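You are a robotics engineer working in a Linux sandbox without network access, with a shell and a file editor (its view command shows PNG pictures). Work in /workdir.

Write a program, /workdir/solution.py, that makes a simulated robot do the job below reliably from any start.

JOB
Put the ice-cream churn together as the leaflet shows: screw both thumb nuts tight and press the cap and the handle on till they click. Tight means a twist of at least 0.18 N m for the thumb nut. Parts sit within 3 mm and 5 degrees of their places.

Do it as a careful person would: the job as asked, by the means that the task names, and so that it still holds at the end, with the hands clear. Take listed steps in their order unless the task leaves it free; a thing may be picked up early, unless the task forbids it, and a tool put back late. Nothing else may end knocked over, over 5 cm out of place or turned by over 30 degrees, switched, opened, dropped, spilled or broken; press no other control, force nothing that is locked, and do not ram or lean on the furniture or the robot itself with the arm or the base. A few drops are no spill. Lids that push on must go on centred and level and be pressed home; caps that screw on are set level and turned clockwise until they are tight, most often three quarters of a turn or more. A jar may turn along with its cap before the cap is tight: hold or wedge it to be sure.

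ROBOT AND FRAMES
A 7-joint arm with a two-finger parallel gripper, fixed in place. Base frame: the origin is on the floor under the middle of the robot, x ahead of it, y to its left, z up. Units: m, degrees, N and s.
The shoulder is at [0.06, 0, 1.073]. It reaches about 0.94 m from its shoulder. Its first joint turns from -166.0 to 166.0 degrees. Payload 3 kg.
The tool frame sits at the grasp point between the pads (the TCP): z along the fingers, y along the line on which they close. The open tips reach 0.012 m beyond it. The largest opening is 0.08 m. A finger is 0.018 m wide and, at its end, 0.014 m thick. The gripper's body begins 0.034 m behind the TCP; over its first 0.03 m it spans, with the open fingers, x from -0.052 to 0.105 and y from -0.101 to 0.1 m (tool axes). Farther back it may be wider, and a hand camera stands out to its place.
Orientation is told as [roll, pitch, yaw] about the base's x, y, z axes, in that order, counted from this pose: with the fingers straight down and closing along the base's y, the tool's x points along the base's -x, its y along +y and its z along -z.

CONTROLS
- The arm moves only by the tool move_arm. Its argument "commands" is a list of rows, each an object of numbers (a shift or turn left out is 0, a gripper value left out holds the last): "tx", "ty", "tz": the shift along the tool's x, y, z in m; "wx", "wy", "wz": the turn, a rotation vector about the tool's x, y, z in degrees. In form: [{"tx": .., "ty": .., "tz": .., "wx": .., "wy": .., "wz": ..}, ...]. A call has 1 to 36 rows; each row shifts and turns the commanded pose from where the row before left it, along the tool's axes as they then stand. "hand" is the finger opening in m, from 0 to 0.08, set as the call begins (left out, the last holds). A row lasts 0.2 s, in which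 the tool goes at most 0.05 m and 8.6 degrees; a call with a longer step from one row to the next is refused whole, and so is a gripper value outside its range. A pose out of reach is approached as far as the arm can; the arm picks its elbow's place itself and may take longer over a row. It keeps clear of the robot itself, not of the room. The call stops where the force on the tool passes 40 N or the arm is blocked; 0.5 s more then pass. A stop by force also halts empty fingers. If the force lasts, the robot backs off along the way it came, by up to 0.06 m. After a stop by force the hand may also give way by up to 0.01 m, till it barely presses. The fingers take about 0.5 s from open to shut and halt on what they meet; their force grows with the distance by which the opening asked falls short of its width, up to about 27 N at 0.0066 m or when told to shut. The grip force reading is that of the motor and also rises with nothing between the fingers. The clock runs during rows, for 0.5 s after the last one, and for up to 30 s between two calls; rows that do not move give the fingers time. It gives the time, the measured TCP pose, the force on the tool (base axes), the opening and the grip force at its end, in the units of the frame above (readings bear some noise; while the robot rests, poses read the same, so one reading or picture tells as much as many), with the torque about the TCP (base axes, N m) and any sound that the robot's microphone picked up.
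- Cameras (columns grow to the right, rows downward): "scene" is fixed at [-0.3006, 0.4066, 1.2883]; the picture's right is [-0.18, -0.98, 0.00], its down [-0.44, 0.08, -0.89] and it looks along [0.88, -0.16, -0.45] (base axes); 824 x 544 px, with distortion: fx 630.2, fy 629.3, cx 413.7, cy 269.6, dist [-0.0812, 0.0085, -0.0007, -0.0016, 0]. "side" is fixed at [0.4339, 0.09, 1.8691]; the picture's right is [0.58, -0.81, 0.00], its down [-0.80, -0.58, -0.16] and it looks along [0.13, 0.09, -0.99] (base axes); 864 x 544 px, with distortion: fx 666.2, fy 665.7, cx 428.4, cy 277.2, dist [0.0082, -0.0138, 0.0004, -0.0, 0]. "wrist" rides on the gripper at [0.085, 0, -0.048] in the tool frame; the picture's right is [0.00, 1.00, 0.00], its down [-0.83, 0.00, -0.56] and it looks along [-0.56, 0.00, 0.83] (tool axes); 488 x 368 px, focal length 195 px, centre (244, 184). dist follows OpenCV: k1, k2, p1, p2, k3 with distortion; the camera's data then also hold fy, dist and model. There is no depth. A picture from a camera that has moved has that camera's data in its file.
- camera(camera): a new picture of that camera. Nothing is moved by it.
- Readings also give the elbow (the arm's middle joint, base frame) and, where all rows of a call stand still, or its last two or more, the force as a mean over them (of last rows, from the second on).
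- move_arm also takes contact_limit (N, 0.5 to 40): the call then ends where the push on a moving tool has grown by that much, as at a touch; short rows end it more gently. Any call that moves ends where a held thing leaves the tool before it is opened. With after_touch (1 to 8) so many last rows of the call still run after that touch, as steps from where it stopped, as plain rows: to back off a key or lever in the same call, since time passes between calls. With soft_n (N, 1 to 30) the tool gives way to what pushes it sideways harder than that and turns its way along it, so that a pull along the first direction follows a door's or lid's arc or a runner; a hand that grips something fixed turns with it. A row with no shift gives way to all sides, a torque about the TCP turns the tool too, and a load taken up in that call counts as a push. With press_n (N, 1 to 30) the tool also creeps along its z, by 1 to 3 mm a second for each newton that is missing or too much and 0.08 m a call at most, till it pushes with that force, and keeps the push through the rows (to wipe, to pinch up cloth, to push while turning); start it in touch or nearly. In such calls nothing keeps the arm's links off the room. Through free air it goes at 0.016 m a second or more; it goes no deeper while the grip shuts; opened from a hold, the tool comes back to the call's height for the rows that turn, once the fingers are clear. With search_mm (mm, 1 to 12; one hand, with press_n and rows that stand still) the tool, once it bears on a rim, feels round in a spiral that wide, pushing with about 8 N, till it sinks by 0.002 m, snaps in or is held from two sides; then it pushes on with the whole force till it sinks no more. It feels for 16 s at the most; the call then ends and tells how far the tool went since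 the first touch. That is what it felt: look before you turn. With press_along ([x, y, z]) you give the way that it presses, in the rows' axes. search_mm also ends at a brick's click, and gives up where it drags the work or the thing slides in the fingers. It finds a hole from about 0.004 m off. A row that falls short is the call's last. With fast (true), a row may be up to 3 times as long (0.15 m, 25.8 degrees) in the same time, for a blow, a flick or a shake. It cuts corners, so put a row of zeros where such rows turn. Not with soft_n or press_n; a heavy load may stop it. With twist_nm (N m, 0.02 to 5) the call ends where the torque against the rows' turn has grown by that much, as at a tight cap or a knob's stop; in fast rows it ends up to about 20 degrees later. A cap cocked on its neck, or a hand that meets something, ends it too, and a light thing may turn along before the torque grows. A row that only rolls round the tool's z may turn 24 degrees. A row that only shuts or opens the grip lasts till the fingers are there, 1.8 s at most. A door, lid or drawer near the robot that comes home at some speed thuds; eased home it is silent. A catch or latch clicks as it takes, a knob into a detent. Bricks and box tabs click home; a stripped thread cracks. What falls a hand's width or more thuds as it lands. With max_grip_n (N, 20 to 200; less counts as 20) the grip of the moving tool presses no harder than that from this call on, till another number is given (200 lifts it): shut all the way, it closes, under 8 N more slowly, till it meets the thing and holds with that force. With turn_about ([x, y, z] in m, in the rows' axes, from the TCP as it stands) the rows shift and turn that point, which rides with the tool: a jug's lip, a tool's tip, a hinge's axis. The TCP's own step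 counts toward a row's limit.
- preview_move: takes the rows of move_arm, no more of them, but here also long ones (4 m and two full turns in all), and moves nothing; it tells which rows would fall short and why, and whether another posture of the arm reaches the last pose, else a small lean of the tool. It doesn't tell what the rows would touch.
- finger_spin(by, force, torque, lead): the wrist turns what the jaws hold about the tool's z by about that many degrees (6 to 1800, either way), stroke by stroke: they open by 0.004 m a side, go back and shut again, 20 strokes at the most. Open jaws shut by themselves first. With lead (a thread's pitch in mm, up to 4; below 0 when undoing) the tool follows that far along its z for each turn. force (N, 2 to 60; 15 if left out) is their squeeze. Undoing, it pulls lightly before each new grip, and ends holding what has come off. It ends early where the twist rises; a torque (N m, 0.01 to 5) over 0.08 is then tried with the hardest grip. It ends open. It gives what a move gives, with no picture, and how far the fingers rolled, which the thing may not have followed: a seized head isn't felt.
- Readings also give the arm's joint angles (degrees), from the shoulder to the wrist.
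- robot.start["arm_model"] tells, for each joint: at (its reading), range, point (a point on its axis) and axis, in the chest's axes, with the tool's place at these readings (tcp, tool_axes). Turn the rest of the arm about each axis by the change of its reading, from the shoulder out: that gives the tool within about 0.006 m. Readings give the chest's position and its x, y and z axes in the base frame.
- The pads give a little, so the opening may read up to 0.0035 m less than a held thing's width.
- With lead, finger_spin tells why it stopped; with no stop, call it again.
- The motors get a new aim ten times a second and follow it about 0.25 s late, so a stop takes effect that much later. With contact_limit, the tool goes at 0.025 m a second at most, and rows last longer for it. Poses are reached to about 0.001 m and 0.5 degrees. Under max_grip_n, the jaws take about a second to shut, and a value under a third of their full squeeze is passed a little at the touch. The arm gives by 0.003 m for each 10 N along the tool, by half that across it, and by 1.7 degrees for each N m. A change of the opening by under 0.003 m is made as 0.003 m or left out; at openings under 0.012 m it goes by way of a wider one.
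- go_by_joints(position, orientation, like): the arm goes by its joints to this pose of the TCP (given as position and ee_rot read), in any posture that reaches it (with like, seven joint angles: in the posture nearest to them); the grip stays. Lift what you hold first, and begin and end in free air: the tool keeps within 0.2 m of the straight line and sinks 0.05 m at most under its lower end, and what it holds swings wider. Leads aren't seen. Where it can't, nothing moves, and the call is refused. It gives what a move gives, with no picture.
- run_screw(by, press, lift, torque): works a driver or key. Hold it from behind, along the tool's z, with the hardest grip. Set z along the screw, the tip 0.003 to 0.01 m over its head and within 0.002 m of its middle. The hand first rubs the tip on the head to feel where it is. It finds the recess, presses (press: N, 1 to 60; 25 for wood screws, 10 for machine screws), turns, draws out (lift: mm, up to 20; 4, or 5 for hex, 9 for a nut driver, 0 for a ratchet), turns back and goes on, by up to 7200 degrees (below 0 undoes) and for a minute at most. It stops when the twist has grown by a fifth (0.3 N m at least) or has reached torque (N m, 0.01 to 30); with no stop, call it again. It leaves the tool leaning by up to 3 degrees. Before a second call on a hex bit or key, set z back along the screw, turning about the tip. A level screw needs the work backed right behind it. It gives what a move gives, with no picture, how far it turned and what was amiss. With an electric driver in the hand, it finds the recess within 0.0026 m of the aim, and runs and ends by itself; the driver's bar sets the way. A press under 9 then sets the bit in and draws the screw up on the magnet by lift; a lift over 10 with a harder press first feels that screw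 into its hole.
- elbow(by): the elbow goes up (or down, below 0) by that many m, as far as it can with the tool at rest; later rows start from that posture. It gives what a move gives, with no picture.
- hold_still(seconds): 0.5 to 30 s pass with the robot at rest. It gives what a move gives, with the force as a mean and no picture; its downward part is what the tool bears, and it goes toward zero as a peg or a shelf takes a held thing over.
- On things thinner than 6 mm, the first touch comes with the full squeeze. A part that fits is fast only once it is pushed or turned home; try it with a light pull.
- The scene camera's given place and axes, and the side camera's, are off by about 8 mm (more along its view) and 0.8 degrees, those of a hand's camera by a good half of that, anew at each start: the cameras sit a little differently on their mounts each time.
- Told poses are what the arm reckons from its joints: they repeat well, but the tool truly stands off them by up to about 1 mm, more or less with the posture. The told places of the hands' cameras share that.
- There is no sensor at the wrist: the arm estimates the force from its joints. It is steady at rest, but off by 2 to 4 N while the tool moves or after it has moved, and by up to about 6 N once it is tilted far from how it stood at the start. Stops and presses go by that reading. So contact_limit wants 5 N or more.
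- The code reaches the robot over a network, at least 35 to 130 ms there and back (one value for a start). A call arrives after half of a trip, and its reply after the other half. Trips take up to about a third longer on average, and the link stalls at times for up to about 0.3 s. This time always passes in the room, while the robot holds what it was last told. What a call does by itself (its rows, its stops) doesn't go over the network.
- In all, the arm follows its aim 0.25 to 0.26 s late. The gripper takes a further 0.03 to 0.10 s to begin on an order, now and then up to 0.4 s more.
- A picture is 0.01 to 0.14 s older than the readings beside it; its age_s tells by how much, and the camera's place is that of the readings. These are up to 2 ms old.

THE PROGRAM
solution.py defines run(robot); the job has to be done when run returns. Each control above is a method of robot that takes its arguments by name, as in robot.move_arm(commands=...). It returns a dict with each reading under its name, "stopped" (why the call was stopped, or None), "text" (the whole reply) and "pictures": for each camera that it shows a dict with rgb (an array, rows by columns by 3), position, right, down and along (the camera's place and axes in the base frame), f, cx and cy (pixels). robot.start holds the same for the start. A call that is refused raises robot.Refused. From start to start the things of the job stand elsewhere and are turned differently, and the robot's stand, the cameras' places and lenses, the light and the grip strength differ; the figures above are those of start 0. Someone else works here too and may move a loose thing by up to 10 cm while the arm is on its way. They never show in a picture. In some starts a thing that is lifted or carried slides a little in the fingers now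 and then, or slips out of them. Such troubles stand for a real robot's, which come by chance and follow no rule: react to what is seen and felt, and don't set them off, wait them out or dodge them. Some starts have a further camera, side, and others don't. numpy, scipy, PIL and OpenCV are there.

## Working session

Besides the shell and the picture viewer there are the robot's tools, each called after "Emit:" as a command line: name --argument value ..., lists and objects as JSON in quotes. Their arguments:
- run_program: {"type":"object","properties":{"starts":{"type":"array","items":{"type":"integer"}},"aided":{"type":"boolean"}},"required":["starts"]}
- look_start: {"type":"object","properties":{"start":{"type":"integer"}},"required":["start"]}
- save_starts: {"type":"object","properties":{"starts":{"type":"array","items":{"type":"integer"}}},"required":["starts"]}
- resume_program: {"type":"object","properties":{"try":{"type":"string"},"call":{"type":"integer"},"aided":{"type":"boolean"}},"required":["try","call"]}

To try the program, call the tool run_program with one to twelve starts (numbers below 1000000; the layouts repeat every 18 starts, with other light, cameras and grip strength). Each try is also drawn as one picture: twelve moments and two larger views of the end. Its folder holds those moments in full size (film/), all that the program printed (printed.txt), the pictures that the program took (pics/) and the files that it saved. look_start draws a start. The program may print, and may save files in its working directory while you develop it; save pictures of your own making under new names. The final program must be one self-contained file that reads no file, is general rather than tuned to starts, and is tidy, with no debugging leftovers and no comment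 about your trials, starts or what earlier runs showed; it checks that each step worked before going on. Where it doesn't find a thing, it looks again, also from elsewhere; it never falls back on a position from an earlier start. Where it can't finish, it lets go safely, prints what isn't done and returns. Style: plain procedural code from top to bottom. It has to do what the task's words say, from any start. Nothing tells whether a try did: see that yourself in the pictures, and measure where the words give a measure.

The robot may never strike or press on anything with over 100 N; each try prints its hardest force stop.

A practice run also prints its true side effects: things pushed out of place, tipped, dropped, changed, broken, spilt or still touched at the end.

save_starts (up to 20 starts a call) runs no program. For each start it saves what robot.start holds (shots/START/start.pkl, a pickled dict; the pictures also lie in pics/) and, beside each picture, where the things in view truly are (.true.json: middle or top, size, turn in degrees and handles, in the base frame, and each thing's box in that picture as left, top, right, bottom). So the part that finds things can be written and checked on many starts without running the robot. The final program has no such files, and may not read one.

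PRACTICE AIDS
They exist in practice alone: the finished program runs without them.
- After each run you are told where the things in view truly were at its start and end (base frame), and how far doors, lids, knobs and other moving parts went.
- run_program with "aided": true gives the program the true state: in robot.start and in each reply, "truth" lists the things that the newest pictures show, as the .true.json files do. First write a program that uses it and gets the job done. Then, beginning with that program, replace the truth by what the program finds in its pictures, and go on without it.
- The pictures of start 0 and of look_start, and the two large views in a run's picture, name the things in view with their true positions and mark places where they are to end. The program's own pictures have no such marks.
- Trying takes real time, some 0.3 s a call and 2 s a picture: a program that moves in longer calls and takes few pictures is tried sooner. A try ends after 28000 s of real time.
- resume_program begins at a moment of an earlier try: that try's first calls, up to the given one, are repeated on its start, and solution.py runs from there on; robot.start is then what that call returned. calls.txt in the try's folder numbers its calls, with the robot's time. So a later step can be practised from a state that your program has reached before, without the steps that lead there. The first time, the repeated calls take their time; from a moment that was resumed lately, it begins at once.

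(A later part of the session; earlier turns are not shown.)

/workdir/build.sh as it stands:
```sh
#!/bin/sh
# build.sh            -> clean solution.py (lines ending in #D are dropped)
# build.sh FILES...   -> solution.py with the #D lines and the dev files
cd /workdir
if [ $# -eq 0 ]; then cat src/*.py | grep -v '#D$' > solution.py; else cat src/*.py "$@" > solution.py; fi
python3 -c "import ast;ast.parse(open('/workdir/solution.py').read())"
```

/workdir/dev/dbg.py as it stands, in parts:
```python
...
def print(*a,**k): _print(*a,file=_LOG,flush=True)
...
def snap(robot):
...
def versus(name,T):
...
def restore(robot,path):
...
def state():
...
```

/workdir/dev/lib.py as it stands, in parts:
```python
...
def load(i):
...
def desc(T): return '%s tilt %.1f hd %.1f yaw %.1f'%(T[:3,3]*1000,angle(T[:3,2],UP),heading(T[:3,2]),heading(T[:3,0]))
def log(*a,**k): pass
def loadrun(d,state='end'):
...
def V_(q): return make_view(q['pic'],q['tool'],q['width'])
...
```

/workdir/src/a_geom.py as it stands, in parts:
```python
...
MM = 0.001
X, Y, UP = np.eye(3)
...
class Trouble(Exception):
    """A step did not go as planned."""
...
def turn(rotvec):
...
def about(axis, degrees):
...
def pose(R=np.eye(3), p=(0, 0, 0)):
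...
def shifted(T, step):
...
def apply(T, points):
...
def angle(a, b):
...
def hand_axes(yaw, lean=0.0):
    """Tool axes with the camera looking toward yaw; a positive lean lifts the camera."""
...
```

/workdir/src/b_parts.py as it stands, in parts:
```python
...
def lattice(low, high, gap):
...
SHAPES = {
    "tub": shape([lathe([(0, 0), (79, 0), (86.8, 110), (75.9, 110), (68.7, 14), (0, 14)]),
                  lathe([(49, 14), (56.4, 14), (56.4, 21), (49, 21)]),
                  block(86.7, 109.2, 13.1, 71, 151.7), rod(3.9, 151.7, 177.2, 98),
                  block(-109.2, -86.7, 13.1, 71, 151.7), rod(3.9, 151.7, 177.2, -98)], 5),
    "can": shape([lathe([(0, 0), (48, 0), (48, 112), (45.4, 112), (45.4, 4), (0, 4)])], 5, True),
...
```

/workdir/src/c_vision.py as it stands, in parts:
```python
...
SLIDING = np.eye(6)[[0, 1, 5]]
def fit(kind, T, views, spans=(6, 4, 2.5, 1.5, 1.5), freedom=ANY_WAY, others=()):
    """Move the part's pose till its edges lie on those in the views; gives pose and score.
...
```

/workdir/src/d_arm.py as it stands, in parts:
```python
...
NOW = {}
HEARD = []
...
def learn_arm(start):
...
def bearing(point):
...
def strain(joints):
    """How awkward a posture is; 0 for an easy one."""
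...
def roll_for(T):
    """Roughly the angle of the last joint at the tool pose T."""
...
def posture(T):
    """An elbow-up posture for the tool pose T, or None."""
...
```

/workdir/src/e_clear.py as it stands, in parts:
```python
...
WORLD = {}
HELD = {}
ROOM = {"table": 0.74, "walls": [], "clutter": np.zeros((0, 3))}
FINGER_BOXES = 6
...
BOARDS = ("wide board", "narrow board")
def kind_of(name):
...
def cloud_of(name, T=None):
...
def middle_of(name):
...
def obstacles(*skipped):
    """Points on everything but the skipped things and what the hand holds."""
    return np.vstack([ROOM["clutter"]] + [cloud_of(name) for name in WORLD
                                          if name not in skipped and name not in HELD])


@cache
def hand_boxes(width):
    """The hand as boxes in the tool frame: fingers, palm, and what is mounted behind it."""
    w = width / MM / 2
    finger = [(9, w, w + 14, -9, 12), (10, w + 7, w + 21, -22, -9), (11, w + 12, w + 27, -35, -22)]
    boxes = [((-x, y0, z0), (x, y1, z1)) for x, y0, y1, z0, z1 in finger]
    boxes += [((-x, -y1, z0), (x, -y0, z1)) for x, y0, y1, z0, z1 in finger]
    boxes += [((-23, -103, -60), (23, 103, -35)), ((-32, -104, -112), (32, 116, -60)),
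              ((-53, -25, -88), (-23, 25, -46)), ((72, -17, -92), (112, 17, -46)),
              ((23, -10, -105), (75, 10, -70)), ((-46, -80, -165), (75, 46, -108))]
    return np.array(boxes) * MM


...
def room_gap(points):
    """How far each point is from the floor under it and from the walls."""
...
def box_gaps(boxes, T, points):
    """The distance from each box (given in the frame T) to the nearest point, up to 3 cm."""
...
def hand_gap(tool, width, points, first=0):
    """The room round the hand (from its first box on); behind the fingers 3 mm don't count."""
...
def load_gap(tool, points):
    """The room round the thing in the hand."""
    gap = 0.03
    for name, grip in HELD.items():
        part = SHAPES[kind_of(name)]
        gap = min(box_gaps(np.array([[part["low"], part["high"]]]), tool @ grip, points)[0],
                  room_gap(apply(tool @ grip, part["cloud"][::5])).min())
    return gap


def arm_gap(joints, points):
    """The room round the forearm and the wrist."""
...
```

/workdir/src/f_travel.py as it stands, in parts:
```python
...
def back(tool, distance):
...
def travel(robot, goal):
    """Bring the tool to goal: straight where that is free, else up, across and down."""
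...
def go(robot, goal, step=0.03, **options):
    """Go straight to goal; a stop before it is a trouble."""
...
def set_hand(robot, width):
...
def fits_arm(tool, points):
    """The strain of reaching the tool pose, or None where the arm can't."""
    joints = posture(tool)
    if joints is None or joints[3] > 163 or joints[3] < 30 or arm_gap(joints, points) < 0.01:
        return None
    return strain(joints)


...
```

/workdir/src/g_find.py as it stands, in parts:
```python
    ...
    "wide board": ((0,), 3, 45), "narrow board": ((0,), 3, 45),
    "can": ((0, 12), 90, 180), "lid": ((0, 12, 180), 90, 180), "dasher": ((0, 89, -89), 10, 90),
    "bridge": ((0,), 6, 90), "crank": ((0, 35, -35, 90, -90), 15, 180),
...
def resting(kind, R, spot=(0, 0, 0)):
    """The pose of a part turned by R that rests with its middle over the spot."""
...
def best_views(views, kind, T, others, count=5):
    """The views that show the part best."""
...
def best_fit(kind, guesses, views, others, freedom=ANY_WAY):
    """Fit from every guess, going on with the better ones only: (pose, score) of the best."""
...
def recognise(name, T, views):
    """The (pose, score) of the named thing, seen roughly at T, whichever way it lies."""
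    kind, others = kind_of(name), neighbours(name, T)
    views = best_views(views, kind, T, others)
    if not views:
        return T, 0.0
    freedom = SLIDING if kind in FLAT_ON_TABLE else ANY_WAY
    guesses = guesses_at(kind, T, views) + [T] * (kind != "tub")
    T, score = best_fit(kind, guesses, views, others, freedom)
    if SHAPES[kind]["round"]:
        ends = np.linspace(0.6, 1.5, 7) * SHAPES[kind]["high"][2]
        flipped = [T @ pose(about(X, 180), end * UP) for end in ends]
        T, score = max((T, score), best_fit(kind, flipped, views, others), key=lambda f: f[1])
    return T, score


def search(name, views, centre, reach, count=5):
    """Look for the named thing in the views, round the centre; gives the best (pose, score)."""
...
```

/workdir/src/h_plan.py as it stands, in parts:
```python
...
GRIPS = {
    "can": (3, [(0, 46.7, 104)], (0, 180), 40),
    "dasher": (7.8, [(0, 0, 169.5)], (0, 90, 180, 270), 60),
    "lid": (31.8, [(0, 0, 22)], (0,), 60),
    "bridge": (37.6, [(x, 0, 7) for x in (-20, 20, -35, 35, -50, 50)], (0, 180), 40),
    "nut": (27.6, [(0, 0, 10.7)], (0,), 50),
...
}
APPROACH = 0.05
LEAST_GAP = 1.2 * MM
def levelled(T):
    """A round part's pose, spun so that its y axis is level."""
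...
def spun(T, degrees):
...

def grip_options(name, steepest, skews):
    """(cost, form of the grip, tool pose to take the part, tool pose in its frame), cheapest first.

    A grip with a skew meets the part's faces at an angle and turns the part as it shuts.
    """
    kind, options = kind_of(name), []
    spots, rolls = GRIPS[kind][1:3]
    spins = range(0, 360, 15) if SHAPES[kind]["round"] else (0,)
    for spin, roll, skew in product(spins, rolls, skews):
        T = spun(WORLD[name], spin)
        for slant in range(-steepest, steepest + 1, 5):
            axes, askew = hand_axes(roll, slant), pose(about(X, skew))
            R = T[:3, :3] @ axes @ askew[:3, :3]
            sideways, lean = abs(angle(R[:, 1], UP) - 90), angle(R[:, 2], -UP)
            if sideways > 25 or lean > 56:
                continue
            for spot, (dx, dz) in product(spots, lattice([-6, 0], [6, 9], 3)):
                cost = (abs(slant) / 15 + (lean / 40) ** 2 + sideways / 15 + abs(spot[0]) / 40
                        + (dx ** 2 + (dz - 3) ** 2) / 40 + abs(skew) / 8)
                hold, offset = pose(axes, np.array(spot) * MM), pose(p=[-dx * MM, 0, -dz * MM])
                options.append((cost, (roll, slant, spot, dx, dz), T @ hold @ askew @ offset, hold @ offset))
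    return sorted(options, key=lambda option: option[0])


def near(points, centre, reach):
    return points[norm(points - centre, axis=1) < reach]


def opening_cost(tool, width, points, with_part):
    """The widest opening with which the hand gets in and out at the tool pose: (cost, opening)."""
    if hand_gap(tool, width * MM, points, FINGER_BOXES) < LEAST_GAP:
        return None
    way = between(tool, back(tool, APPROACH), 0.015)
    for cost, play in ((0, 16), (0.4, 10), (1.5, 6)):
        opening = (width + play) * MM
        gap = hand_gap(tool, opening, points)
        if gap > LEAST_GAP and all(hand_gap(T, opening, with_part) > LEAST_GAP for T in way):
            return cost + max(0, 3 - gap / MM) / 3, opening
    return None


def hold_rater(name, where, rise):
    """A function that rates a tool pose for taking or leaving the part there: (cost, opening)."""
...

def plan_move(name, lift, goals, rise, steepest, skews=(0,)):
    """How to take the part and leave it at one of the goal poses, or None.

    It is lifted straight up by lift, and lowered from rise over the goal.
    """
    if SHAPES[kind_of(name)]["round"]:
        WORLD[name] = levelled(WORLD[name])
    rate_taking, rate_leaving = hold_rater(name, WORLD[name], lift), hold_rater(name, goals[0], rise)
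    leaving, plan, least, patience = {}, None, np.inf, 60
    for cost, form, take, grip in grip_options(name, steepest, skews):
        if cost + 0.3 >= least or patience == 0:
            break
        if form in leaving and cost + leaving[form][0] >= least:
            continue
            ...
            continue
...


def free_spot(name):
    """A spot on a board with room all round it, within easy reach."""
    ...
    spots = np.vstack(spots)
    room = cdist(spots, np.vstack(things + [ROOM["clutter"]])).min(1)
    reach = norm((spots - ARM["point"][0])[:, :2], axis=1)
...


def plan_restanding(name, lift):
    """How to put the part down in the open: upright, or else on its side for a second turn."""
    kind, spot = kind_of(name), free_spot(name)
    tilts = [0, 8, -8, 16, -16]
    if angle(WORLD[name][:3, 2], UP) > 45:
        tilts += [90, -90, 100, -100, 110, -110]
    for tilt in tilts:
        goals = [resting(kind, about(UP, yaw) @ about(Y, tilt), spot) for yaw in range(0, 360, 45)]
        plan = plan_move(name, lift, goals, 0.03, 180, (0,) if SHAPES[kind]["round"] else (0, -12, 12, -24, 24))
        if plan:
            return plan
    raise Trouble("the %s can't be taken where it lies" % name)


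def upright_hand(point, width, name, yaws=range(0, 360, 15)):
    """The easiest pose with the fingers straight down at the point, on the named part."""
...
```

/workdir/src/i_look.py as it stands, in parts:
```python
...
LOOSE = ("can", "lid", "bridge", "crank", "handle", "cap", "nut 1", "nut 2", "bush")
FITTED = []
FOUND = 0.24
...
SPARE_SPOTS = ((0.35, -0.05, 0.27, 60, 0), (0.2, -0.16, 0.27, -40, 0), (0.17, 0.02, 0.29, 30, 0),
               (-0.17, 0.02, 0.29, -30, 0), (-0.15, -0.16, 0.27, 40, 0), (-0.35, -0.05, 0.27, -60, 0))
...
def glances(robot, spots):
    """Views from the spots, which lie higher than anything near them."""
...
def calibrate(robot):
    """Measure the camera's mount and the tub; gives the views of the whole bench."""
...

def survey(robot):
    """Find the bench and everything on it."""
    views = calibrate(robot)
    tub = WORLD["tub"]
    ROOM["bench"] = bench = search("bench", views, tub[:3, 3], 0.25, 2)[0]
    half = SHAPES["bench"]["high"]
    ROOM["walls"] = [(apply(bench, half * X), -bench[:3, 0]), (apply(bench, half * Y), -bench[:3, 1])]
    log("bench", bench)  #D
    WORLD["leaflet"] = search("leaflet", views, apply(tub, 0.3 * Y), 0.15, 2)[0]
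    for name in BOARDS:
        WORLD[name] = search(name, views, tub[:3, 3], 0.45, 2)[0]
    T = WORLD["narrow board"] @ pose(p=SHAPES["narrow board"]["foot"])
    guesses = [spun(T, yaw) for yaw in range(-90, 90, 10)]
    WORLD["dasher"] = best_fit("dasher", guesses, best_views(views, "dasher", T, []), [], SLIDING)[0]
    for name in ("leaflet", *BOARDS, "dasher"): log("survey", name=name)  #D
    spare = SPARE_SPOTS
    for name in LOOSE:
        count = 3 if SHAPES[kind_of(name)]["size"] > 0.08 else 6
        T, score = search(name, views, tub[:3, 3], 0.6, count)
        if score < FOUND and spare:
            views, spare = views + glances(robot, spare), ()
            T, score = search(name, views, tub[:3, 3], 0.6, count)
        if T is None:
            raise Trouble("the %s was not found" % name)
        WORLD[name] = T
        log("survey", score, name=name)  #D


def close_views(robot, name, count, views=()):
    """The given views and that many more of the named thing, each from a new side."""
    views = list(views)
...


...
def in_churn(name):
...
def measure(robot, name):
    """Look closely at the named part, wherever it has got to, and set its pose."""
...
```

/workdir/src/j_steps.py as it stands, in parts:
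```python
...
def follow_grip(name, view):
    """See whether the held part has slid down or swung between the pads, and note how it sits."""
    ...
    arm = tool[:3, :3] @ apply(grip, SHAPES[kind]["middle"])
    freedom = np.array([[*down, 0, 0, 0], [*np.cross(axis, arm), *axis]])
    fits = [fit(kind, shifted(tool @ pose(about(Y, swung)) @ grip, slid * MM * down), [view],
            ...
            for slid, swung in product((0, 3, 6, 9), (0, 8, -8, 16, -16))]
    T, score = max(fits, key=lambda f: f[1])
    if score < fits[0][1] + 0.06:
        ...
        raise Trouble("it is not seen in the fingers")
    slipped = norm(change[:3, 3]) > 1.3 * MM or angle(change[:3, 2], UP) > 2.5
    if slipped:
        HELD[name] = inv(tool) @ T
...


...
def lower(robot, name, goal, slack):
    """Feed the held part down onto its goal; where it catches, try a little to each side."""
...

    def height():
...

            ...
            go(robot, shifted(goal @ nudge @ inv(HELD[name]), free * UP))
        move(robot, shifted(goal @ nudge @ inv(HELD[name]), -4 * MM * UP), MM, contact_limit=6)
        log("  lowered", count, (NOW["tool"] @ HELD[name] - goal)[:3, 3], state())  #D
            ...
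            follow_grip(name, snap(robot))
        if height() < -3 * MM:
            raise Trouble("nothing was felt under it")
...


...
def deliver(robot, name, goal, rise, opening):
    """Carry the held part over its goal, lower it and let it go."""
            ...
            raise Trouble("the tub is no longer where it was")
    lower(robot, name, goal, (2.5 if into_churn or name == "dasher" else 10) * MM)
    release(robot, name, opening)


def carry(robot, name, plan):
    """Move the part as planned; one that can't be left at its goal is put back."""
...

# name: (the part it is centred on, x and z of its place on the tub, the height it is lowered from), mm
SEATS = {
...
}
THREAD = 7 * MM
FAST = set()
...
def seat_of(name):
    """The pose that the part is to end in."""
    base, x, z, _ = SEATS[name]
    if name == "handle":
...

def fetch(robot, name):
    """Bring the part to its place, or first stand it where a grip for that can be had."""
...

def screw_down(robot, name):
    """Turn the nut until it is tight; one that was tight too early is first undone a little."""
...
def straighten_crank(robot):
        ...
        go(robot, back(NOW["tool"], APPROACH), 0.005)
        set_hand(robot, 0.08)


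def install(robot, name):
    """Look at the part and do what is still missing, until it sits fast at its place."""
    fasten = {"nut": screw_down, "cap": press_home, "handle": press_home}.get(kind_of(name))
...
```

```bash
cd /workdir && python3 - <<'E'
def sub(p,a,b,n=1):
    s=open(p).read(); assert s.count(a)>=1,(p,a); open(p,'w').write(s.replace(a,b) if n==0 else s.replace(a,b,n))
# clutter out
sub('src/e_clear.py','''ROOM = {"table": 0.74, "walls": [], "clutter": np.zeros((0, 3))}''','''ROOM = {"walls": []}''')
sub('src/e_clear.py','''    return np.vstack([ROOM["clutter"]] + [cloud_of(name) for name in WORLD
                                          if name not in skipped and name not in HELD])
''','''    return np.vstack([cloud_of(name) for name in WORLD if name not in skipped and name not in HELD])
''')
sub('src/e_clear.py','''ROOM = {"walls": []}''','''ROOM = {"table": 0.74, "walls": []}''')
sub('src/e_clear.py','''        part = SHAPES[kind_of(name)]
        gap = min(box_gaps(np.array([[part["low"], part["high"]]]), tool @ grip, points)[0],
                  room_gap(apply(tool @ grip, part["cloud"][::5])).min())
    return gap
''','''        part, T = SHAPES[kind_of(name)], tool @ grip
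        local = apply(inv(T), near(points, apply(T, part["middle"]), part["size"] / 2 + gap))
        if part["round"]:
            local[:, 0], local[:, 1] = np.hypot(local[:, 0], local[:, 1]), 0
        gap = min(box_gaps(np.array([[part["low"], part["high"]]]), np.eye(4), local)[0],
                  room_gap(apply(T, part["cloud"][::5])).min())
    return gap
''')
sub('src/e_clear.py','''@cache
def hand_boxes''','''def near(points, centre, reach):
    return points[(points - centre) ** 2 @ np.ones(3) < reach ** 2]


@cache
def hand_boxes''')
sub('src/h_plan.py','''def near(points, centre, reach):
    return points[norm(points - centre, axis=1) < reach]


''','')
sub('src/g_find.py','''    if SHAPES[kind]["round"]:
        ends =''','''    if SHAPES[kind]["round"] and (kind != "can" or abs(T[2, 2]) < 0.7):
        ends =''')
sub('src/g_find.py','''"can": ((0, 12), 90, 180)''','''"can": ((0, 90), 30, 180)''')
s=open('src/h_plan.py').read()
a=s.index('def grip_options'); b=s.index('def opening_cost')
s=s[:a]+'''def grip_options(name, steepest, step, skews):
    """(cost, form of the grip, tool pose to take the part, tool pose in its frame), cheapest first.

    Round parts are tried from a side every step degrees.
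    A grip with a skew meets the part's faces at an angle and turns the part as it shuts.
    """
    kind, options = kind_of(name), []
    spots, rolls = GRIPS[kind][1:3]
    sides = [WORLD[name]]
    if SHAPES[kind]["round"]:
        sides = [spun(levelled(WORLD[name]), spin) for spin in range(0, 360, step)]
    for T, roll, skew, slant in product(sides, rolls, skews, range(-steepest, steepest + 1, 5)):
        axes, twist = hand_axes(roll, slant), pose(about(X, skew))
        R = T[:3, :3] @ axes @ twist[:3, :3]
        sideways, lean = abs(angle(R[:, 1], UP) - 90), angle(R[:, 2], -UP)
        if sideways > 25 or lean > 56:
            continue
        for spot, (dx, dz) in product(spots, lattice([-6, 0], [6, 9], 3)):
            cost = (abs(slant) / 15 + (lean / 40) ** 2 + sideways / 15 + abs(spot[0]) / 40
                    + (dx ** 2 + (dz - 3) ** 2) / 40 + abs(skew) / 8)
            hold, offset = pose(axes, np.array(spot) * MM), pose(p=[-dx * MM, 0, -dz * MM])
            form = roll, slant, spot, dx, dz
            options.append((cost, form, T @ hold @ twist @ offset, hold @ offset))
    return sorted(options, key=lambda option: option[0])


'''+s[b:]
a=s.index('def plan_move'); b=s.index('def free_spot')
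s=s[:a]+'''def plan_move(name, options, lift, choices, rise):
    """How to take the part and leave it at a pose of the first of the choices that allows it.

    It is lifted straight up by lift, and lowered from rise over the goal. Gives None if none does.
    """
    rate_taking, plan, least = hold_rater(name, WORLD[name], lift), None, np.inf
    taking = cache(lambda index: rate_taking(options[index][2]))
    for goals in choices:
        rate_leaving, leaving, patience = hold_rater(name, goals[0], rise), {}, 60
        for index, (cost, form, take, grip) in enumerate(options):
            if cost + 0.3 >= least or patience == 0:
                break
            if form in leaving and cost + min(rating[0] for rating in leaving[form]) >= least:
                continue
            take_cost, opening = taking(index)
            patience -= plan is not None
            if cost + take_cost >= least:
                continue
            if form not in leaving:
                leaving[form] = [rate_leaving(goal @ grip) for goal in goals]
            for goal, (leave_cost, release) in zip(goals, leaving[form]):
                rolling = abs(roll_for(goal @ grip) - roll_for(take)) / 360
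                if cost + take_cost + leave_cost + rolling < least:
                    least = cost + take_cost + leave_cost + rolling
                    plan = dict(take=take, opening=opening, grip=inv(grip), lift=lift,
                                goal=goal, rise=rise, release=release)
                    plan["cost"] = least  #D
        if plan:
            break
    return plan


'''+s[b:]
s=s.replace('np.vstack(things + [ROOM["clutter"]])','np.vstack(things)')
a=s.index('def plan_restanding'); b=s.index('def upright_hand')
s=s[:a]+'''def plan_restanding(name, lift):
    """How to put the part down in the open: upright, or else on its side for a second turn."""
    kind, spot = kind_of(name), free_spot(name)
    tilts = [0, 8, -8, 16, -16]
    if angle(WORLD[name][:3, 2], UP) > 45:
        tilts += [90, -90, 100, -100, 110, -110]
    choices = [[resting(kind, about(UP, yaw) @ about(Y, tilt), spot) for yaw in range(0, 360, 45)]
               for tilt in tilts]
    skews = (0,) if SHAPES[kind]["round"] else (0, -12, 12, -24, 24)
    return (plan_move(name, grip_options(name, 180, 15, (0,)), lift, choices, 0.03)
            or plan_move(name, grip_options(name, 180, 5, skews), lift, choices, 0.03))


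'''+s[b:]
open('src/h_plan.py','w').write(s)

s=open('src/j_steps.py').read()
a=s.index('    freedom = np.array([[*down'); b=s.index('    T, score = max(fits')
s=s[:a]+'''    freedom, swings = np.array([[*down, 0, 0, 0]]), (0,)
    if abs(np.cross(arm, down) @ axis) > 8 * MM:
        freedom, swings = np.vstack([freedom, [*np.cross(axis, arm), *axis]]), (0, 8, -8, 16, -16)
    fits = [fit(kind, shifted(tool @ pose(about(Y, swung)) @ grip, slid * MM * down), [view],
                (3, 2, 1.5), freedom, others) for slid, swung in product((0, 3, 6, 9), swings)]
'''+s[b:]
s=s.replace('''    slipped = norm(change[:3, 3]) > 1.3 * MM or angle(change[:3, 2], UP) > 2.5
''','''    slipped = tool[:3, :3] @ change[:3, 3] @ down > 1.3 * MM or angle(change[:3, 2], UP) > 2.5
''')
s=s.replace('''shifted(goal @ nudge @ inv(HELD[name]), -4 * MM * UP), MM, contact_limit=6)''','''shifted(goal @ nudge @ inv(HELD[name]), -7 * MM * UP), MM, contact_limit=6)''')
s=s.replace('''if height() < -3 * MM:''','''if height() < -6 * MM:''')
s=s.replace('''    lower(robot, name, goal, (2.5 if into_churn or name == "dasher" else 10) * MM)''','''    lower(robot, name, goal, (SEATS[name][4] if into_churn else 10) * MM)''')
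a=s.index('# name: (the part it is centred on'); b=s.index('THREAD =')
s=s[:a]+'''# name: (the part it is centred on, x and z of its place on the tub, the height it is lowered from,
#        the height under which it has entered), mm
SEATS = {
    "can": ("tub", 0, 14, 110, 4),
    "dasher": ("can", 0, 18, 120, 8),
    "lid": ("can", 0, 118.5, 95, 4.5),
    "bridge": ("tub", 0, 151.9, 62, 8),
    "nut 1": ("tub", 98, 164, 20, 3),
    "nut 2": ("tub", -98, 164, 20, 3),
    "bush": ("bridge", 0, 153.8, 60, 4),
    "crank": ("bush", 0, 175.3, 38, 7),
    "cap": ("bush", 0, 194.5, 20, 4.5),
    "handle": ("crank", 61, 185, 30, 8),
}
'''+s[b:]
s=s.replace('base, x, z, _ = SEATS[name]','base, x, z = SEATS[name][:3]')
a=s.index('def fetch'); b=s.index('def screw_down')
s=s[:a]+'''def make_room(robot, name):
    """Set aside the nearest loose part that can be taken."""
    gaps = {other: norm(cloud_of(other) - middle_of(name), axis=1).min()
            for other in SEATS if other != name and other not in FITTED}
    for other in sorted(gaps, key=gaps.get):
        if gaps[other] < 0.15:
            measure(robot, other)
            plan = plan_restanding(other, 0.04)
            if plan:
                log("plan", other, "aside", desc(plan["take"]), "->", desc(plan["goal"]))  #D
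                return carry(robot, other, plan)
    raise Trouble("it can't be taken where it lies")


def fetch(robot, name):
    """Bring the part to its place, or first stand it where a grip for that can be had."""
    kind, seat, rise = kind_of(name), seat_of(name), SEATS[name][3] * MM
    if kind == "nut":
        seat = shifted(seat, THREAD * UP)
    lift = max(seat[2, 3] + rise - WORLD[name][2, 3], 0.02) if in_churn(name) else 0.04
    spins = range(0, 360, 30) if SHAPES[kind]["round"] else (0, 180) if kind == "bridge" else (0,)
    options = grip_options(name, GRIPS[kind][3], 15, (0,))
    plan = plan_move(name, options, lift, [[spun(seat, spin) for spin in spins]], rise)
    if not plan: log("restanding")  #D
    plan = plan or plan_restanding(name, lift)
    if not plan:
        return make_room(robot, name)
    log("plan", name, round(float(plan["cost"]), 1), desc(plan["take"]), "->", desc(plan["goal"] @ inv(plan["grip"])), plan["grip"][:3, 3], "goal tilt %.0f" % angle(plan["goal"][:3, 2], UP))  #D
    FAST.discard(name)
    HEARD.clear()
    carry(robot, name, plan)


'''+s[b:]
s=s.replace('''            set_hand(robot, 0.08)
            measure(robot, name)
''','''            set_hand(robot, 0.08)
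            for lost in set(SEATS) - set(WORLD) - {name}:
                measure(robot, lost)
            measure(robot, name)
''')
open('src/j_steps.py','w').write(s)

s=open('src/i_look.py').read()
a=s.index('def survey'); b=s.index('def close_views')
s=s[:a]+'''def survey(robot):
    """Find the bench and everything on it."""
    views, spare = calibrate(robot), list(SPARE_SPOTS)

    def find(name, ahead, reach, count, least):
        centre = apply(WORLD["tub"], ahead * Y)
        T, score = search(name, views, centre, reach, count)
        if score < least and spare:
            views.extend(glances(robot, spare))
            spare.clear()
            T, score = search(name, views, centre, reach, count)
        if T is None:
            raise Trouble("the %s was not found" % name)
        log("survey", score, name=name, T=T)  #D
        return T

    ROOM["bench"] = bench = find("bench", 0, 0.25, 2, 0.05)
    half = SHAPES["bench"]["high"]
    ROOM["walls"] = [(apply(bench, half * side), -bench[:3, :3] @ side) for side in (X, Y)]
    WORLD["leaflet"] = find("leaflet", 0.3, 0.15, 2, 0.05)
    for name in BOARDS:
        WORLD[name] = find(name, 0, 0.45, 2, 0.1)
    T = WORLD["narrow board"] @ pose(p=SHAPES["narrow board"]["foot"])
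    guesses = [spun(T, yaw) for yaw in range(-90, 90, 10)]
    WORLD["dasher"] = best_fit("dasher", guesses, best_views(views, "dasher", T, []), [], SLIDING)[0]
    for name in LOOSE:
        WORLD[name] = find(name, 0, 0.6, 3 if SHAPES[kind_of(name)]["size"] > 0.08 else 6, FOUND)


'''+s[b:]
open('src/i_look.py','w').write(s)
E
cat > dev/t_plan.py <<'E'
from lib import *
def d2(T): return '%.0f'%(angle(-T[:3,2],UP)*np.sign(T[2,0]))
for r in sys.argv[1:]:
    P=loadrun('023_start'+r,'survey'); out=[]; t0=time.time()
    cachef='/tmp/world_%s.pkl'%r
    if os.path.exists(cachef): WORLD.update(pickle.load(open(cachef,'rb')))
    else:
        for name in LOOSE:
            Q=[q for q in P if q.get('subject')==name]; T,s=recognise(name,WORLD[name],[V_(q) for q in Q])
            if s>.2: WORLD[name]=T
        pickle.dump(WORLD,open(cachef,'wb'))
    print(r,end=': ',flush=True); FITTED.clear()
    for name in SEATS:
        t0=time.time()
        kind, seat, rise = kind_of(name), seat_of(name), SEATS[name][3] * MM
        if kind == "nut": seat = shifted(seat, THREAD * UP)
        spins = range(0, 360, 30) if SHAPES[kind]["round"] else (0, 180) if kind == "bridge" else (0,)
        o=name[:4]+'[t%.0f]'%angle(WORLD[name][:3,2],UP)
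        for k in range(6):
            plan = plan_move(name, grip_options(name,GRIPS[kind][3],15,(0,)), 0.04, [[spun(seat, spin) for spin in spins]], rise)
            if plan: o+=' %.1f(%s>%s)'%(plan['cost'],d2(plan['take']),d2(plan['goal']@inv(plan['grip']))); break
            plan=plan_restanding(name,0.04); who=name
            if not plan:
                gaps = {other: norm(cloud_of(other) - middle_of(name), axis=1).min() for other in SEATS if other != name and other not in FITTED}
                for who in sorted(gaps,key=gaps.get):
                    if gaps[who]<.15:
                        plan=plan_restanding(who,.04)
                        if plan: o+=' aside '+who; break
            if not plan: o+=' IMPOSSIBLE'; break
            o+=' R%.1f(%s>%s t%.0f)'%(plan['cost'],d2(plan['take']),d2(plan['goal']@inv(plan['grip'])),angle(plan['goal'][:3,2],UP)); WORLD[who]=plan['goal']
        WORLD[name]=seat_of(name); FITTED.append(name); print(o,'%.0fs'%(time.time()-t0),end=' | ',flush=True)
    print()
E
cd dev; (timeout 560 python3 t_plan.py 21 > /tmp/a.txt 2>&1 &) ; timeout 560 python3 t_plan.py 18 19 26 30 22 33; cat /tmp/a.txt
```

```text
18: can[t0] 0.0(0>0) 0s | dash[t0] 0.1(0>0) 0s | lid[t0] 5.8(40>40) 8s | brid[t0] 2.7(-0>0) 0s | nut [t0] 1.5(-0>0) 0s | nut [t0] 0.4(0>0) 1s | bush[t0] 1.3(0>0) 2s | cran[t36] R4.9(12>0 t0) 1.2(0>0) 1s | cap[t0] 2.2(-10>-10) 5s | hand[t86] 7.0(26>-60) 1s | 
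19: can[t0] 0.2(-0>0) 1s | dash[t0] 0.1(0>0) 0s | lid[t0] 6.3(40>40) 10s | brid[t1] 3.0(5>5) 2s | nut [t1] 0.8(1>0) 1s | nut [t47] R7.0(-23>20 t90) 5.4(45>-45) 4s | bush[t0] 1.3(-0>0) 1s | cran[t0] 0.3(-0>0) 0s | cap[t1] 1.1(-1>0) 0s | hand[t86] R8.9(-1>69 t16) 1.3(-11>5) 5s | 
26: can[t0] 0.0(0>0) 0s | dash[t0] 0.1(0>0) 0s | lid[t0] 5.9(40>40) 11s | brid[t4] 4.4(9>5) 1s | nut [t1] 0.3(1>0) 1s | nut [t90] R8.1(0>0 t90) 7.6(45>-45) 4s | bush[t3] 1.4(-3>0) 1s | cran[t2] 0.7(-5>-5) 0s | cap[t177] R15.8(52>-25 t100) 12.5(-25>75) 5s | hand[t86] 9.8(36>-50) 1s | 
30: can[t11] 3.8(14>25) 12s | dash[t0] 0.1(0>0) 0s | lid[t7] 7.0(33>40) 6s | brid[t0] 2.7(-0>0) 1s | nut [t1] 3.6(-19>-20) 7s | nut [t91] R6.6(-26>49 t16) 1.6(6>-10) 5s | bush[t0] 1.4(0>0) 2s | cran[t1] R4.6(11>0 t0) 1.0(-10>-10) 1s | cap[t1] 2.6(1>0) 1s | hand[t86] 12.0(19>-75) 2s | 
22: can[t0] 0.0(0>0) 1s | dash[t0] 0.1(0>0) 0s | lid[t7] 7.7(33>40) 6s | brid[t0] 2.5(-0>0) 0s | nut [t1] 3.1(-5>-5) 2s | nut [t16] 2.3(6>-10) 0s | bush[t1] 1.4(-1>0) 2s | cran[t1] 4.0(5>5) 0s | cap[t86] 6.9(41>-45) 1s | hand[t86] 5.2(41>-45) 1s | 
33: can[t0] 0.1(-0>0) 0s | dash[t0] 0.1(0>0) 0s | lid[t9] 6.7(31>40) 6s | brid[t0] aside handle R9.1(-1>69 t16) aside nut 2 R0.3(0>0 t0) IMPOSSIBLE 54s | nut [t1] 0.4(1>0) 0s | nut [t0] 0.4(0>0) 1s | bush[t0] 1.4(0>0) 2s | cran[t1] 0.5(-1>0) 0s | cap[t1] 0.4(1>0) 0s | hand[t16] 0.3(16>0) 0s | 
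21: can[t0] 0.2(-0>0) 0s | dash[t0] 0.1(0>0) 0s | lid[t8] 7.8(32>40) 9s | brid[t1] R6.9(-15>-10 t0) 2.7(0>0) 18s | 
```

```bash
cd /workdir/dev && cat > t_dbg.py <<'E'
from lib import *
P=loadrun('023_start33','survey'); WORLD.update(pickle.load(open('/tmp/world_33.pkl','rb')))
for n in ('can','dasher','lid'): WORLD[n]=seat_of(n)
for k,v in WORLD.items(): print(k,desc(v))
name='bridge'; T=WORLD[name]; print(bearing(T[:3,3]))
def f(t,far):
    j=posture(t); return '%-20s'%('--' if j is None else '%.0f,%.0f,%.0f,%.0f,%.0f:%.0f'%(j[2],j[3],j[4],j[5],j[6],arm_gap(j,far)*1000))
far=obstacles(name); pts=near(far,T[:3,3],.33)
for x in (-90,-70,-50,0,50,70,90):
  for roll in (0,180):
    o=[]
    for sl in (-30,-15,0,15,30,40):
        t=T@pose(hand_axes(roll,sl),np.array([x,0,7])*MM)@pose(p=[0,0,-.007])
        o.append('%3.0f/%s'%(hand_gap(t,.045,pts)*1000,f(t,far)))
    print(x,roll,*o)
E
python3 t_dbg.py; cat /tmp/a.txt
```

```text
tub [544.98 429.41 739.53] tilt 0.0 hd 0.0 yaw -40.6
leaflet [726.05 575.04 740.12] tilt 36.0 hd 49.4 yaw -40.6
wide board [706.3  203.73 739.53] tilt 0.0 hd 0.0 yaw -44.9
narrow board [289.41 584.65 739.53] tilt 0.0 hd 0.0 yaw -38.1
dasher [544.98 429.41 757.53] tilt 0.0 hd 0.0 yaw -40.6
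can [544.98 429.41 753.53] tilt 0.0 hd 0.0 yaw -40.6
lid [544.98 429.41 858.03] tilt 0.0 hd 0.0 yaw -40.6
bridge [868.18 324.69 739.69] tilt 0.1 hd 69.6 yaw -55.1
crank [623.51 163.27 750.16] tilt 0.6 hd -109.6 yaw -171.0
handle [790.84 254.57 760.56] tilt 86.4 hd 91.4 yaw 13.7
cap [742.12  82.53 750.08] tilt 1.1 hd 10.9 yaw 30.7
nut 1 [626.89  50.52 740.02] tilt 1.2 hd 14.7 yaw 79.6
nut 2 [752.38 237.99 749.99] tilt 0.3 hd 109.3 yaw 133.1
bush [777.73 175.77 750.16] tilt 0.4 hd 89.4 yaw -7.3
21.89263917625108
-90 0  -6/--                    -0/--                     0/--                    -0/--                    -2/--                    -3/--                  
-90 180  -6/--                    -0/--                     0/--                    -0/--                    -2/--                    -3/--                  
-70 0  -6/--                    -0/--                     2/--                    -0/--                    -2/--                    -3/--                  
-70 180  -6/--                    -0/--                     2/--                    -0/--                    -2/--                    -3/--                  
-50 0  -6/--                    -0/--                     2/--                    -0/--                    -2/--                    -3/--                  
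-50 180  -6/--                    -0/--                     2/--                    -0/--                    -2/--                    -3/--                  
0 0  -6/--                    -0/--                     2/--                    -0/--                    -2/--                    -3/--                  
0 180  -6/--                    -0/--                     2/--                    -0/--                    -2/--                    -3/--                  
50 0  -6/--                    -0/--                     2/--                     0/--                    -2/--                    -2/--                  
50 180  -6/--                     0/--                     2/--                    -0/--                    -2/--                    -2/--                  
70 0  -6/--                     0/--                     2/--                     0/--                    -2/--                    -2/--                  
70 180  -6/--                     0/--                     2/--                     0/--                    -2/--                    -2/--                  
90 0  -6/--                     0/--                     2/--                     0/--                    -2/--                    -2/--                  
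90 180  -6/--                     0/--                     2/--                     0/--                    -2/--                    -2/--                  
21: can[t0] 0.2(-0>0) 0s | dash[t0] 0.1(0>0) 0s | lid[t8] 7.8(32>40) 9s | brid[t1] R6.9(-15>-10 t0) 2.7(0>0) 18s | 
```

View /workdir/shots/15/pics/000_scene.png

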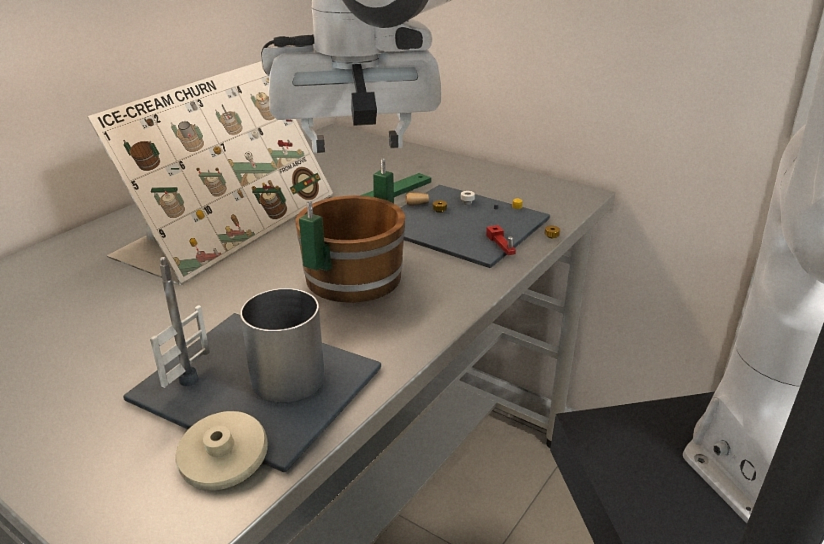

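```bash
cd /workdir/dev && cat > t_dbg.py <<'E'
from lib import *
P=loadrun('023_start33','survey'); WORLD.update(pickle.load(open('/tmp/world_33.pkl','rb')))
for n in ('can','dasher','lid'): WORLD[n]=seat_of(n)
name='bridge'; T=WORLD[name]
def f(t,far):
    j=posture(t); return '%-20s'%('--' if j is None else '%.0f,%.0f,%.0f,%.0f,%.0f:%.0f'%(j[2],j[3],j[4],j[5],j[6],arm_gap(j,far)*1000))
far=obstacles(name); pts=near(far,T[:3,3],.33); wp=np.vstack([pts,cloud_of(name)])
for x in (-90,-70,-50,-20):
  for sk in (20,30,40,48):
    o=[]
    for roll,sl in ((180,30),(180,35),(180,40),(180,45),(0,-30)):
        t=T@pose(about(UP,sk),np.array([x,0,7])*MM)@pose(hand_axes(roll,sl))@pose(p=[0.006*np.sign(sl),0,-.009])
        o.append('%3.0f/%s'%(hand_gap(t,.08,wp)*1000,f(t,far)))
    print(x,sk,*o)
E
python3 t_dbg.py; cat /tmp/a.txt
```

```text
-90 20  -0/--                    -1/--                    -3/--                    -3/--                    -1/--                  
-90 30   3/--                     3/--                     3/--                     2/-0,31,-53,49,-90:-46  -1/--                  
-90 40   3/-0,27,-29,47,-117:-29   3/-1,40,-39,40,-108:-40   3/-1,45,-49,37,-99:-45   3/-1,47,-59,36,-90:-49  -1/-0,27,-29,47,63:-29 
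-90 48   0/-1,42,-29,37,-123:-45   0/-1,47,-39,32,-114:-49   0/-2,50,-49,29,-104:-49   1/-2,52,-61,27,-93:-38  -1/-1,42,-29,37,57:-45 
-70 20   2/--                     1/--                     1/--                    -1/--                    -1/--                  
-70 30   3/--                     3/--                     3/--                     3/-0,29,-52,48,-92:-50  -1/--                  
-70 40   3/--                     3/-1,39,-38,40,-110:-52   3/-1,44,-48,36,-101:-47   3/-1,46,-58,35,-91:-50  -1/--                  
-70 48   0/-1,40,-28,37,-125:-47  -1/-1,46,-38,31,-116:-44  -2/-2,49,-48,28,-106:-46  -3/-2,51,-60,26,-95:-33  -3/-1,40,-28,37,55:-47 
-50 20   3/--                     3/--                     2/--                     1/--                    -1/--                  
-50 30   3/--                     3/--                     3/--                     3/-6,25,-44,47,-96:-53  -1/--                  
-50 40  -0/--                    -2/-1,36,-37,40,-112:-50  -3/-1,42,-47,36,-103:-51  -3/-1,45,-57,34,-93:-45  -1/--                  
-50 48  -2/-0,36,-27,38,-128:-52  -3/-1,44,-36,31,-119:-49  -3/-2,48,-47,27,-108:-36  -3/-2,50,-59,25,-97:-21 -11/-0,36,-27,38,52:-52 
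-20 20   1/--                     0/--                    -0/--                    -2/--                    -1/--                  
-20 30  -2/--                    -3/--                    -3/--                    -3/--                    -2/--                  
-20 40   3/--                    -0/-6,26,-28,42,-119:-40  -3/-1,38,-45,35,-107:-31  -3/-1,42,-56,33,-97:-22 -11/--                  
-20 48   0/--                     0/-1,40,-34,32,-123:-27   0/-2,45,-44,27,-113:-17  -2/-2,47,-56,24,-101:0  -11/--                  
21: can[t0] 0.2(-0>0) 0s | dash[t0] 0.1(0>0) 0s | lid[t8] 7.8(32>40) 9s | brid[t1] R6.9(-15>-10 t0) 2.7(0>0) 18s | nut [t2] aside handle R5.1(-8>60 t0) aside crank R0.7(1>0 t0) R9.8(43>45 t0) 0.4(0>0) 252s | nut [t55] 3.9(-5>50) 1s | bush[t1] 1.4(-1>0) 2s | cran[t0] 0.8(0>0) 0s | cap[t1] 0.4(1>0) 0s | hand[t0] 0.3(0>0) 0s | 
```

```bash
cd /workdir/dev && cat > t_dbg.py <<'E'
from lib import *
P=loadrun('023_start33','survey'); WORLD.update(pickle.load(open('/tmp/world_33.pkl','rb')))
for n in ('can','dasher','lid'): WORLD[n]=seat_of(n)
name='bridge'; T=WORLD[name]
def f(t,far):
    j=posture(t); return '%-20s'%('--' if j is None else '%.0f,%.0f,%.0f,%.0f,%.0f:%.0f'%(j[2],j[3],j[4],j[5],j[6],arm_gap(j,far)*1000))
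far=obstacles(name); pts=near(far,T[:3,3],.33); wp=np.vstack([pts,cloud_of(name)])
for x in (-20,0,20,35,50):
  for sk in (35,40,45):
    o=[]
    for roll,sl in ((180,35),(180,40),(180,45),(180,47)):
        t=T@pose(about(UP,sk),np.array([x,0,7])*MM)@pose(hand_axes(roll,sl))@pose(p=[0.006*np.sign(sl),0,-.009])
        o.append('%4.1f/%4.1f/%s'%(hand_gap(t,.08,wp)*1000,hand_gap(t,.08,pts)*1000,f(t,far)))
    print(x,sk,*o)
for x in (-100,-90,-70):
  for sk in (-40,-45):
    o=[]
    for roll,sl in ((0,35),(0,40),(0,45),(0,47)):
        t=T@pose(about(UP,sk),np.array([x,0,7])*MM)@pose(hand_axes(roll,sl))@pose(p=[0.006*np.sign(sl),0,-.009])
        o.append('%4.1f/%4.1f/%s'%(hand_gap(t,.08,wp)*1000,hand_gap(t,.08,pts)*1000,f(t,far)))
    print(x,sk,*o)
E
python3 t_dbg.py
```

```text
-20 35 -3.0/-3.0/--                   -3.0/-3.0/-5,26,-37,43,-108:-44 -3.0/-3.0/-1,36,-54,39,-96:-36 -3.0/-3.0/-1,37,-58,39,-92:-34
-20 40 -0.5/-0.5/-6,26,-28,42,-119:-40 -3.0/-3.0/-1,38,-45,35,-107:-31 -3.0/-3.0/-1,42,-56,33,-97:-22 -3.0/-3.0/-1,43,-60,32,-93:-18
-20 45  0.6/ 2.9/-1,37,-34,35,-120:-30  0.2/ 0.2/-1,43,-45,30,-110:-21 -3.0/-3.0/-2,46,-57,27,-99:-8  -3.0/-3.0/-2,46,-61,27,-95:-2 
0 35  2.9/ 2.9/--                   -0.4/-0.4/--                   -3.0/-3.0/-1,30,-52,40,-100:-22 -3.0/-3.0/-1,33,-56,38,-95:-19
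0 40  2.9/ 2.9/--                    2.8/ 2.8/-1,33,-43,36,-110:-17 -1.6/-1.6/-1,39,-54,33,-100:-7 -3.0/-3.0/-1,40,-59,32,-96:-2 
0 45  0.5/ 2.9/-0,30,-32,37,-124:-16  1.7/ 2.8/-1,40,-43,30,-113:-8 -1.5/-1.5/-2,43,-55,27,-102:6  -3.0/-3.0/-2,44,-60,26,-98:13 
20 35  2.9/ 2.9/--                    2.9/ 2.9/--                   -0.8/ 1.7/--                   -1.3/-0.8/-12,25,-40,38,-102:-10
20 40  2.9/ 2.9/--                    2.9/ 2.9/-17,26,-20,36,-119:-10  2.8/ 2.8/-1,34,-52,33,-104:6   1.7/ 1.7/-1,36,-56,32,-99:12 
20 45  0.5/ 1.0/--                   -2.4/-2.4/-1,35,-40,31,-117:5  -3.0/-3.0/-2,39,-52,27,-106:20 -3.0/-3.0/-2,40,-57,26,-101:27
35 35  2.9/ 2.9/--                    2.9/ 2.9/--                   -0.8/ 1.2/--                   -1.7/ 0.9/--                  
35 40  2.9/ 2.9/--                   -0.8/-0.8/--                   -3.0/-3.0/-2,25,-46,35,-109:12 -3.0/-3.0/-1,31,-54,32,-103:20
35 45  0.8/ 2.9/--                    0.0/ 0.0/-7,26,-29,33,-124:10 -3.0/-3.0/-1,36,-50,27,-109:29 -3.0/-3.0/-2,37,-55,26,-105:25
50 35  2.9/ 2.9/--                    2.9/ 2.9/--                   -1.2/-1.2/--                   -3.0/-3.0/--                  
50 40  2.9/ 2.9/--                    2.9/ 2.9/--                   -0.3/-0.3/--                   -3.0/-3.0/-23,26,-23,30,-113:19
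50 45  1.1/ 2.9/--                    2.0/ 2.9/--                    0.1/ 0.1/-1,28,-46,29,-115:25 -2.4/-2.4/-1,32,-52,27,-109:21
-100 -40  2.9/ 2.9/--                    2.8/ 2.8/--                    2.8/ 2.8/--                    2.8/ 2.8/--                  
-100 -45  2.9/ 2.9/--                    2.8/ 2.8/0,32,46,48,96:24      2.6/ 2.8/1,37,54,46,89:35      2.4/ 2.8/1,38,58,46,86:40    
-90 -40  2.9/ 2.9/--                    2.8/ 2.8/--                    2.8/ 2.8/--                    2.3/ 2.3/--                  
-90 -45  2.9/ 2.9/--                    2.8/ 2.8/8,26,36,49,100:28     2.5/ 2.8/0,34,53,47,90:41      2.1/ 2.8/1,35,57,47,87:45    
-70 -40  2.9/ 2.9/--                    2.0/ 2.0/--                   -3.0/-3.0/--                   -3.0/-3.0/--                  
-70 -45  1.0/ 2.9/--                    2.1/ 2.9/--                   -3.0/-3.0/--                   -3.0/-3.0/16,26,36,48,93:56   
```

```bash
cd /workdir && python3 - <<'E'
def sub(p,a,b,n=1):
    s=open(p).read(); assert s.count(a)>=1,(p,a); open(p,'w').write(s.replace(a,b) if n==0 else s.replace(a,b,n))
s=open('src/h_plan.py').read()
a=s.index('def grip_options'); b=s.index('def opening_cost')
s=s[:a]+'''def grip_options(name, steepest, step=15, skews=(0,)):
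    """(cost, form of the grip, tool pose to take the part, tool pose in its frame), cheapest first.

    Round parts are tried from a side every step degrees.
    A grip with a skew meets the part's faces at an angle and turns the part as it shuts.
    """
    kind, options = kind_of(name), []
    spots, rolls = GRIPS[kind][1:3]
    sides = [WORLD[name]]
    if SHAPES[kind]["round"]:
        sides = [spun(levelled(WORLD[name]), spin) for spin in range(0, 360, step)]
    for T, roll, skew, slant in product(sides, rolls, skews, range(-steepest, steepest + 1, 5)):
        axes, twist = hand_axes(roll, slant), about(X if kind == "crank" else UP, skew)
        R = T[:3, :3] @ twist @ axes
        sideways, lean = abs(angle(R[:, 1], UP) - 90), angle(R[:, 2], -UP)
        if sideways > 25 or lean > 56:
            continue
        for spot, (dx, dz) in product(spots, lattice([-6, 0], [6, 9], 3)):
            cost = (abs(slant) / 15 + (lean / 40) ** 2 + sideways / 15 + abs(spot[0]) / 40
                    + (dx ** 2 + (dz - 3) ** 2) / 40 + abs(skew) / 8)
            at, hold = np.array(spot) * MM, pose(axes) @ pose(p=[-dx * MM, 0, -dz * MM])
            form = roll, slant, spot, dx, dz
            options.append((cost, form, T @ pose(twist, at) @ hold, shifted(hold, at)))
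    return sorted(options, key=lambda option: option[0])


'''+s[b:]
s=s.replace("((0, 16), (0.4, 10), (1.5, 6))","((0, 16), (0.4, 10), (1.5, 6), (1.5, 28), (1.5, 42))")
s=s.replace('''    skews = (0,) if SHAPES[kind]["round"] else (0, -12, 12, -24, 24)
    return (plan_move(name, grip_options(name, 180, 15, (0,)), lift, choices, 0.03)
            or plan_move(name, grip_options(name, 180, 5, skews), lift, choices, 0.03))
''','''    return (plan_move(name, grip_options(name, 180), lift, choices, 0.03)
            or plan_move(name, grip_options(name, 180, 5, SKEWS.get(kind, (0,))), lift, choices, 0.03))
''')
s=s.replace('''APPROACH = 0.05''','''SKEWS = {"crank": (-24, -12, 12, 24), "bridge": (-40, -30, -15, 15, 30, 40)}
APPROACH = 0.05''')
open('src/h_plan.py','w').write(s)
sub('src/j_steps.py','grip_options(name, GRIPS[kind][3], 15, (0,))','grip_options(name, GRIPS[kind][3])')
sub('src/f_travel.py','''    if joints is None or joints[3] > 163 or joints[3] < 30 or arm_gap(joints, points) < 0.01:
        return None
    return strain(joints)
''','''    if joints is None or not 30 < joints[3] < 163:
        return None
    gap = arm_gap(joints, points)
    return strain(joints) + max(0.02 - gap, 0) * 200 if gap > 2 * MM else None
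''')
E
cd dev; timeout 560 python3 t_plan.py 33; tail -3 ../runs/023_start33/calls.txt | cut -c1-200; ls ../runs/023_start33/*.pkl
```

```text
33: can[t0] 0.1(-0>0) 0s | dash[t0] 0.1(0>0) 0s | lid[t9] 6.7(31>40) 8s | brid[t0] R18.9(45>37 t8) 1.5(-8>0) 43s | nut [t1] 0.4(1>0) 1s | nut [t0] 0.3(0>0) 1s | bush[t0] 1.4(0>0) 3s | cran[t1] 0.5(-1>0) 0s | cap[t1] 0.4(1>0) 1s | hand[t86] 9.0(11>-75) 1s | 
167 263.1 s move_arm
168 264.2 s hold_still
169 264.3 s camera
../runs/023_start33/pics.pkl
../runs/023_start33/state_end.pkl
../runs/023_start33/state_survey.pkl
```

```bash
cd /workdir && cat > dev/x6.py <<'E'
def xrun(robot):
    learn_arm(robot.start) if 'arm_model' in robot.start else None
    restore(robot,'/workdir/runs/023_start33/state_survey.pkl')
    name='bridge'; set_hand(robot,.08); measure(robot,name)
    plan=plan_restanding(name,.04); take=plan['take']
    log('plan',plan['cost'],desc(take),plan['opening'],plan['grip'][:3,3],posture(take)/1000,desc(take@plan['grip']))
    set_hand(robot, plan["opening"]); travel(robot, back(take, APPROACH)); snap(robot)
    go(robot, back(take, 0.03), 0.005, contact_limit=8)
    go(robot, take, 0.002, contact_limit=8); log('at',NOW['joints']/1000,state()); snap(robot)
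    set_hand(robot,0.0); log('shut',state()); snap(robot); log('shut',state(),versus(name,take@plan['grip']))
    go(robot, shifted(take, 0.015 * UP), 0.003); snap(robot); log('up',state(),versus(name,NOW['tool']@plan['grip']))
    go(robot, shifted(take, 0.04 * UP), 0.008); snap(robot); log('up',state(),versus(name,NOW['tool']@plan['grip']))
    HELD[name]=plan['grip']; follow_grip(name,snap(robot))
    deliver(robot, name, plan["goal"], plan["rise"], plan["release"]); set_hand(robot,.08); measure(robot,name)
E
./build.sh dev/dbg.py dev/x6.py
```

```text
(no output)
```

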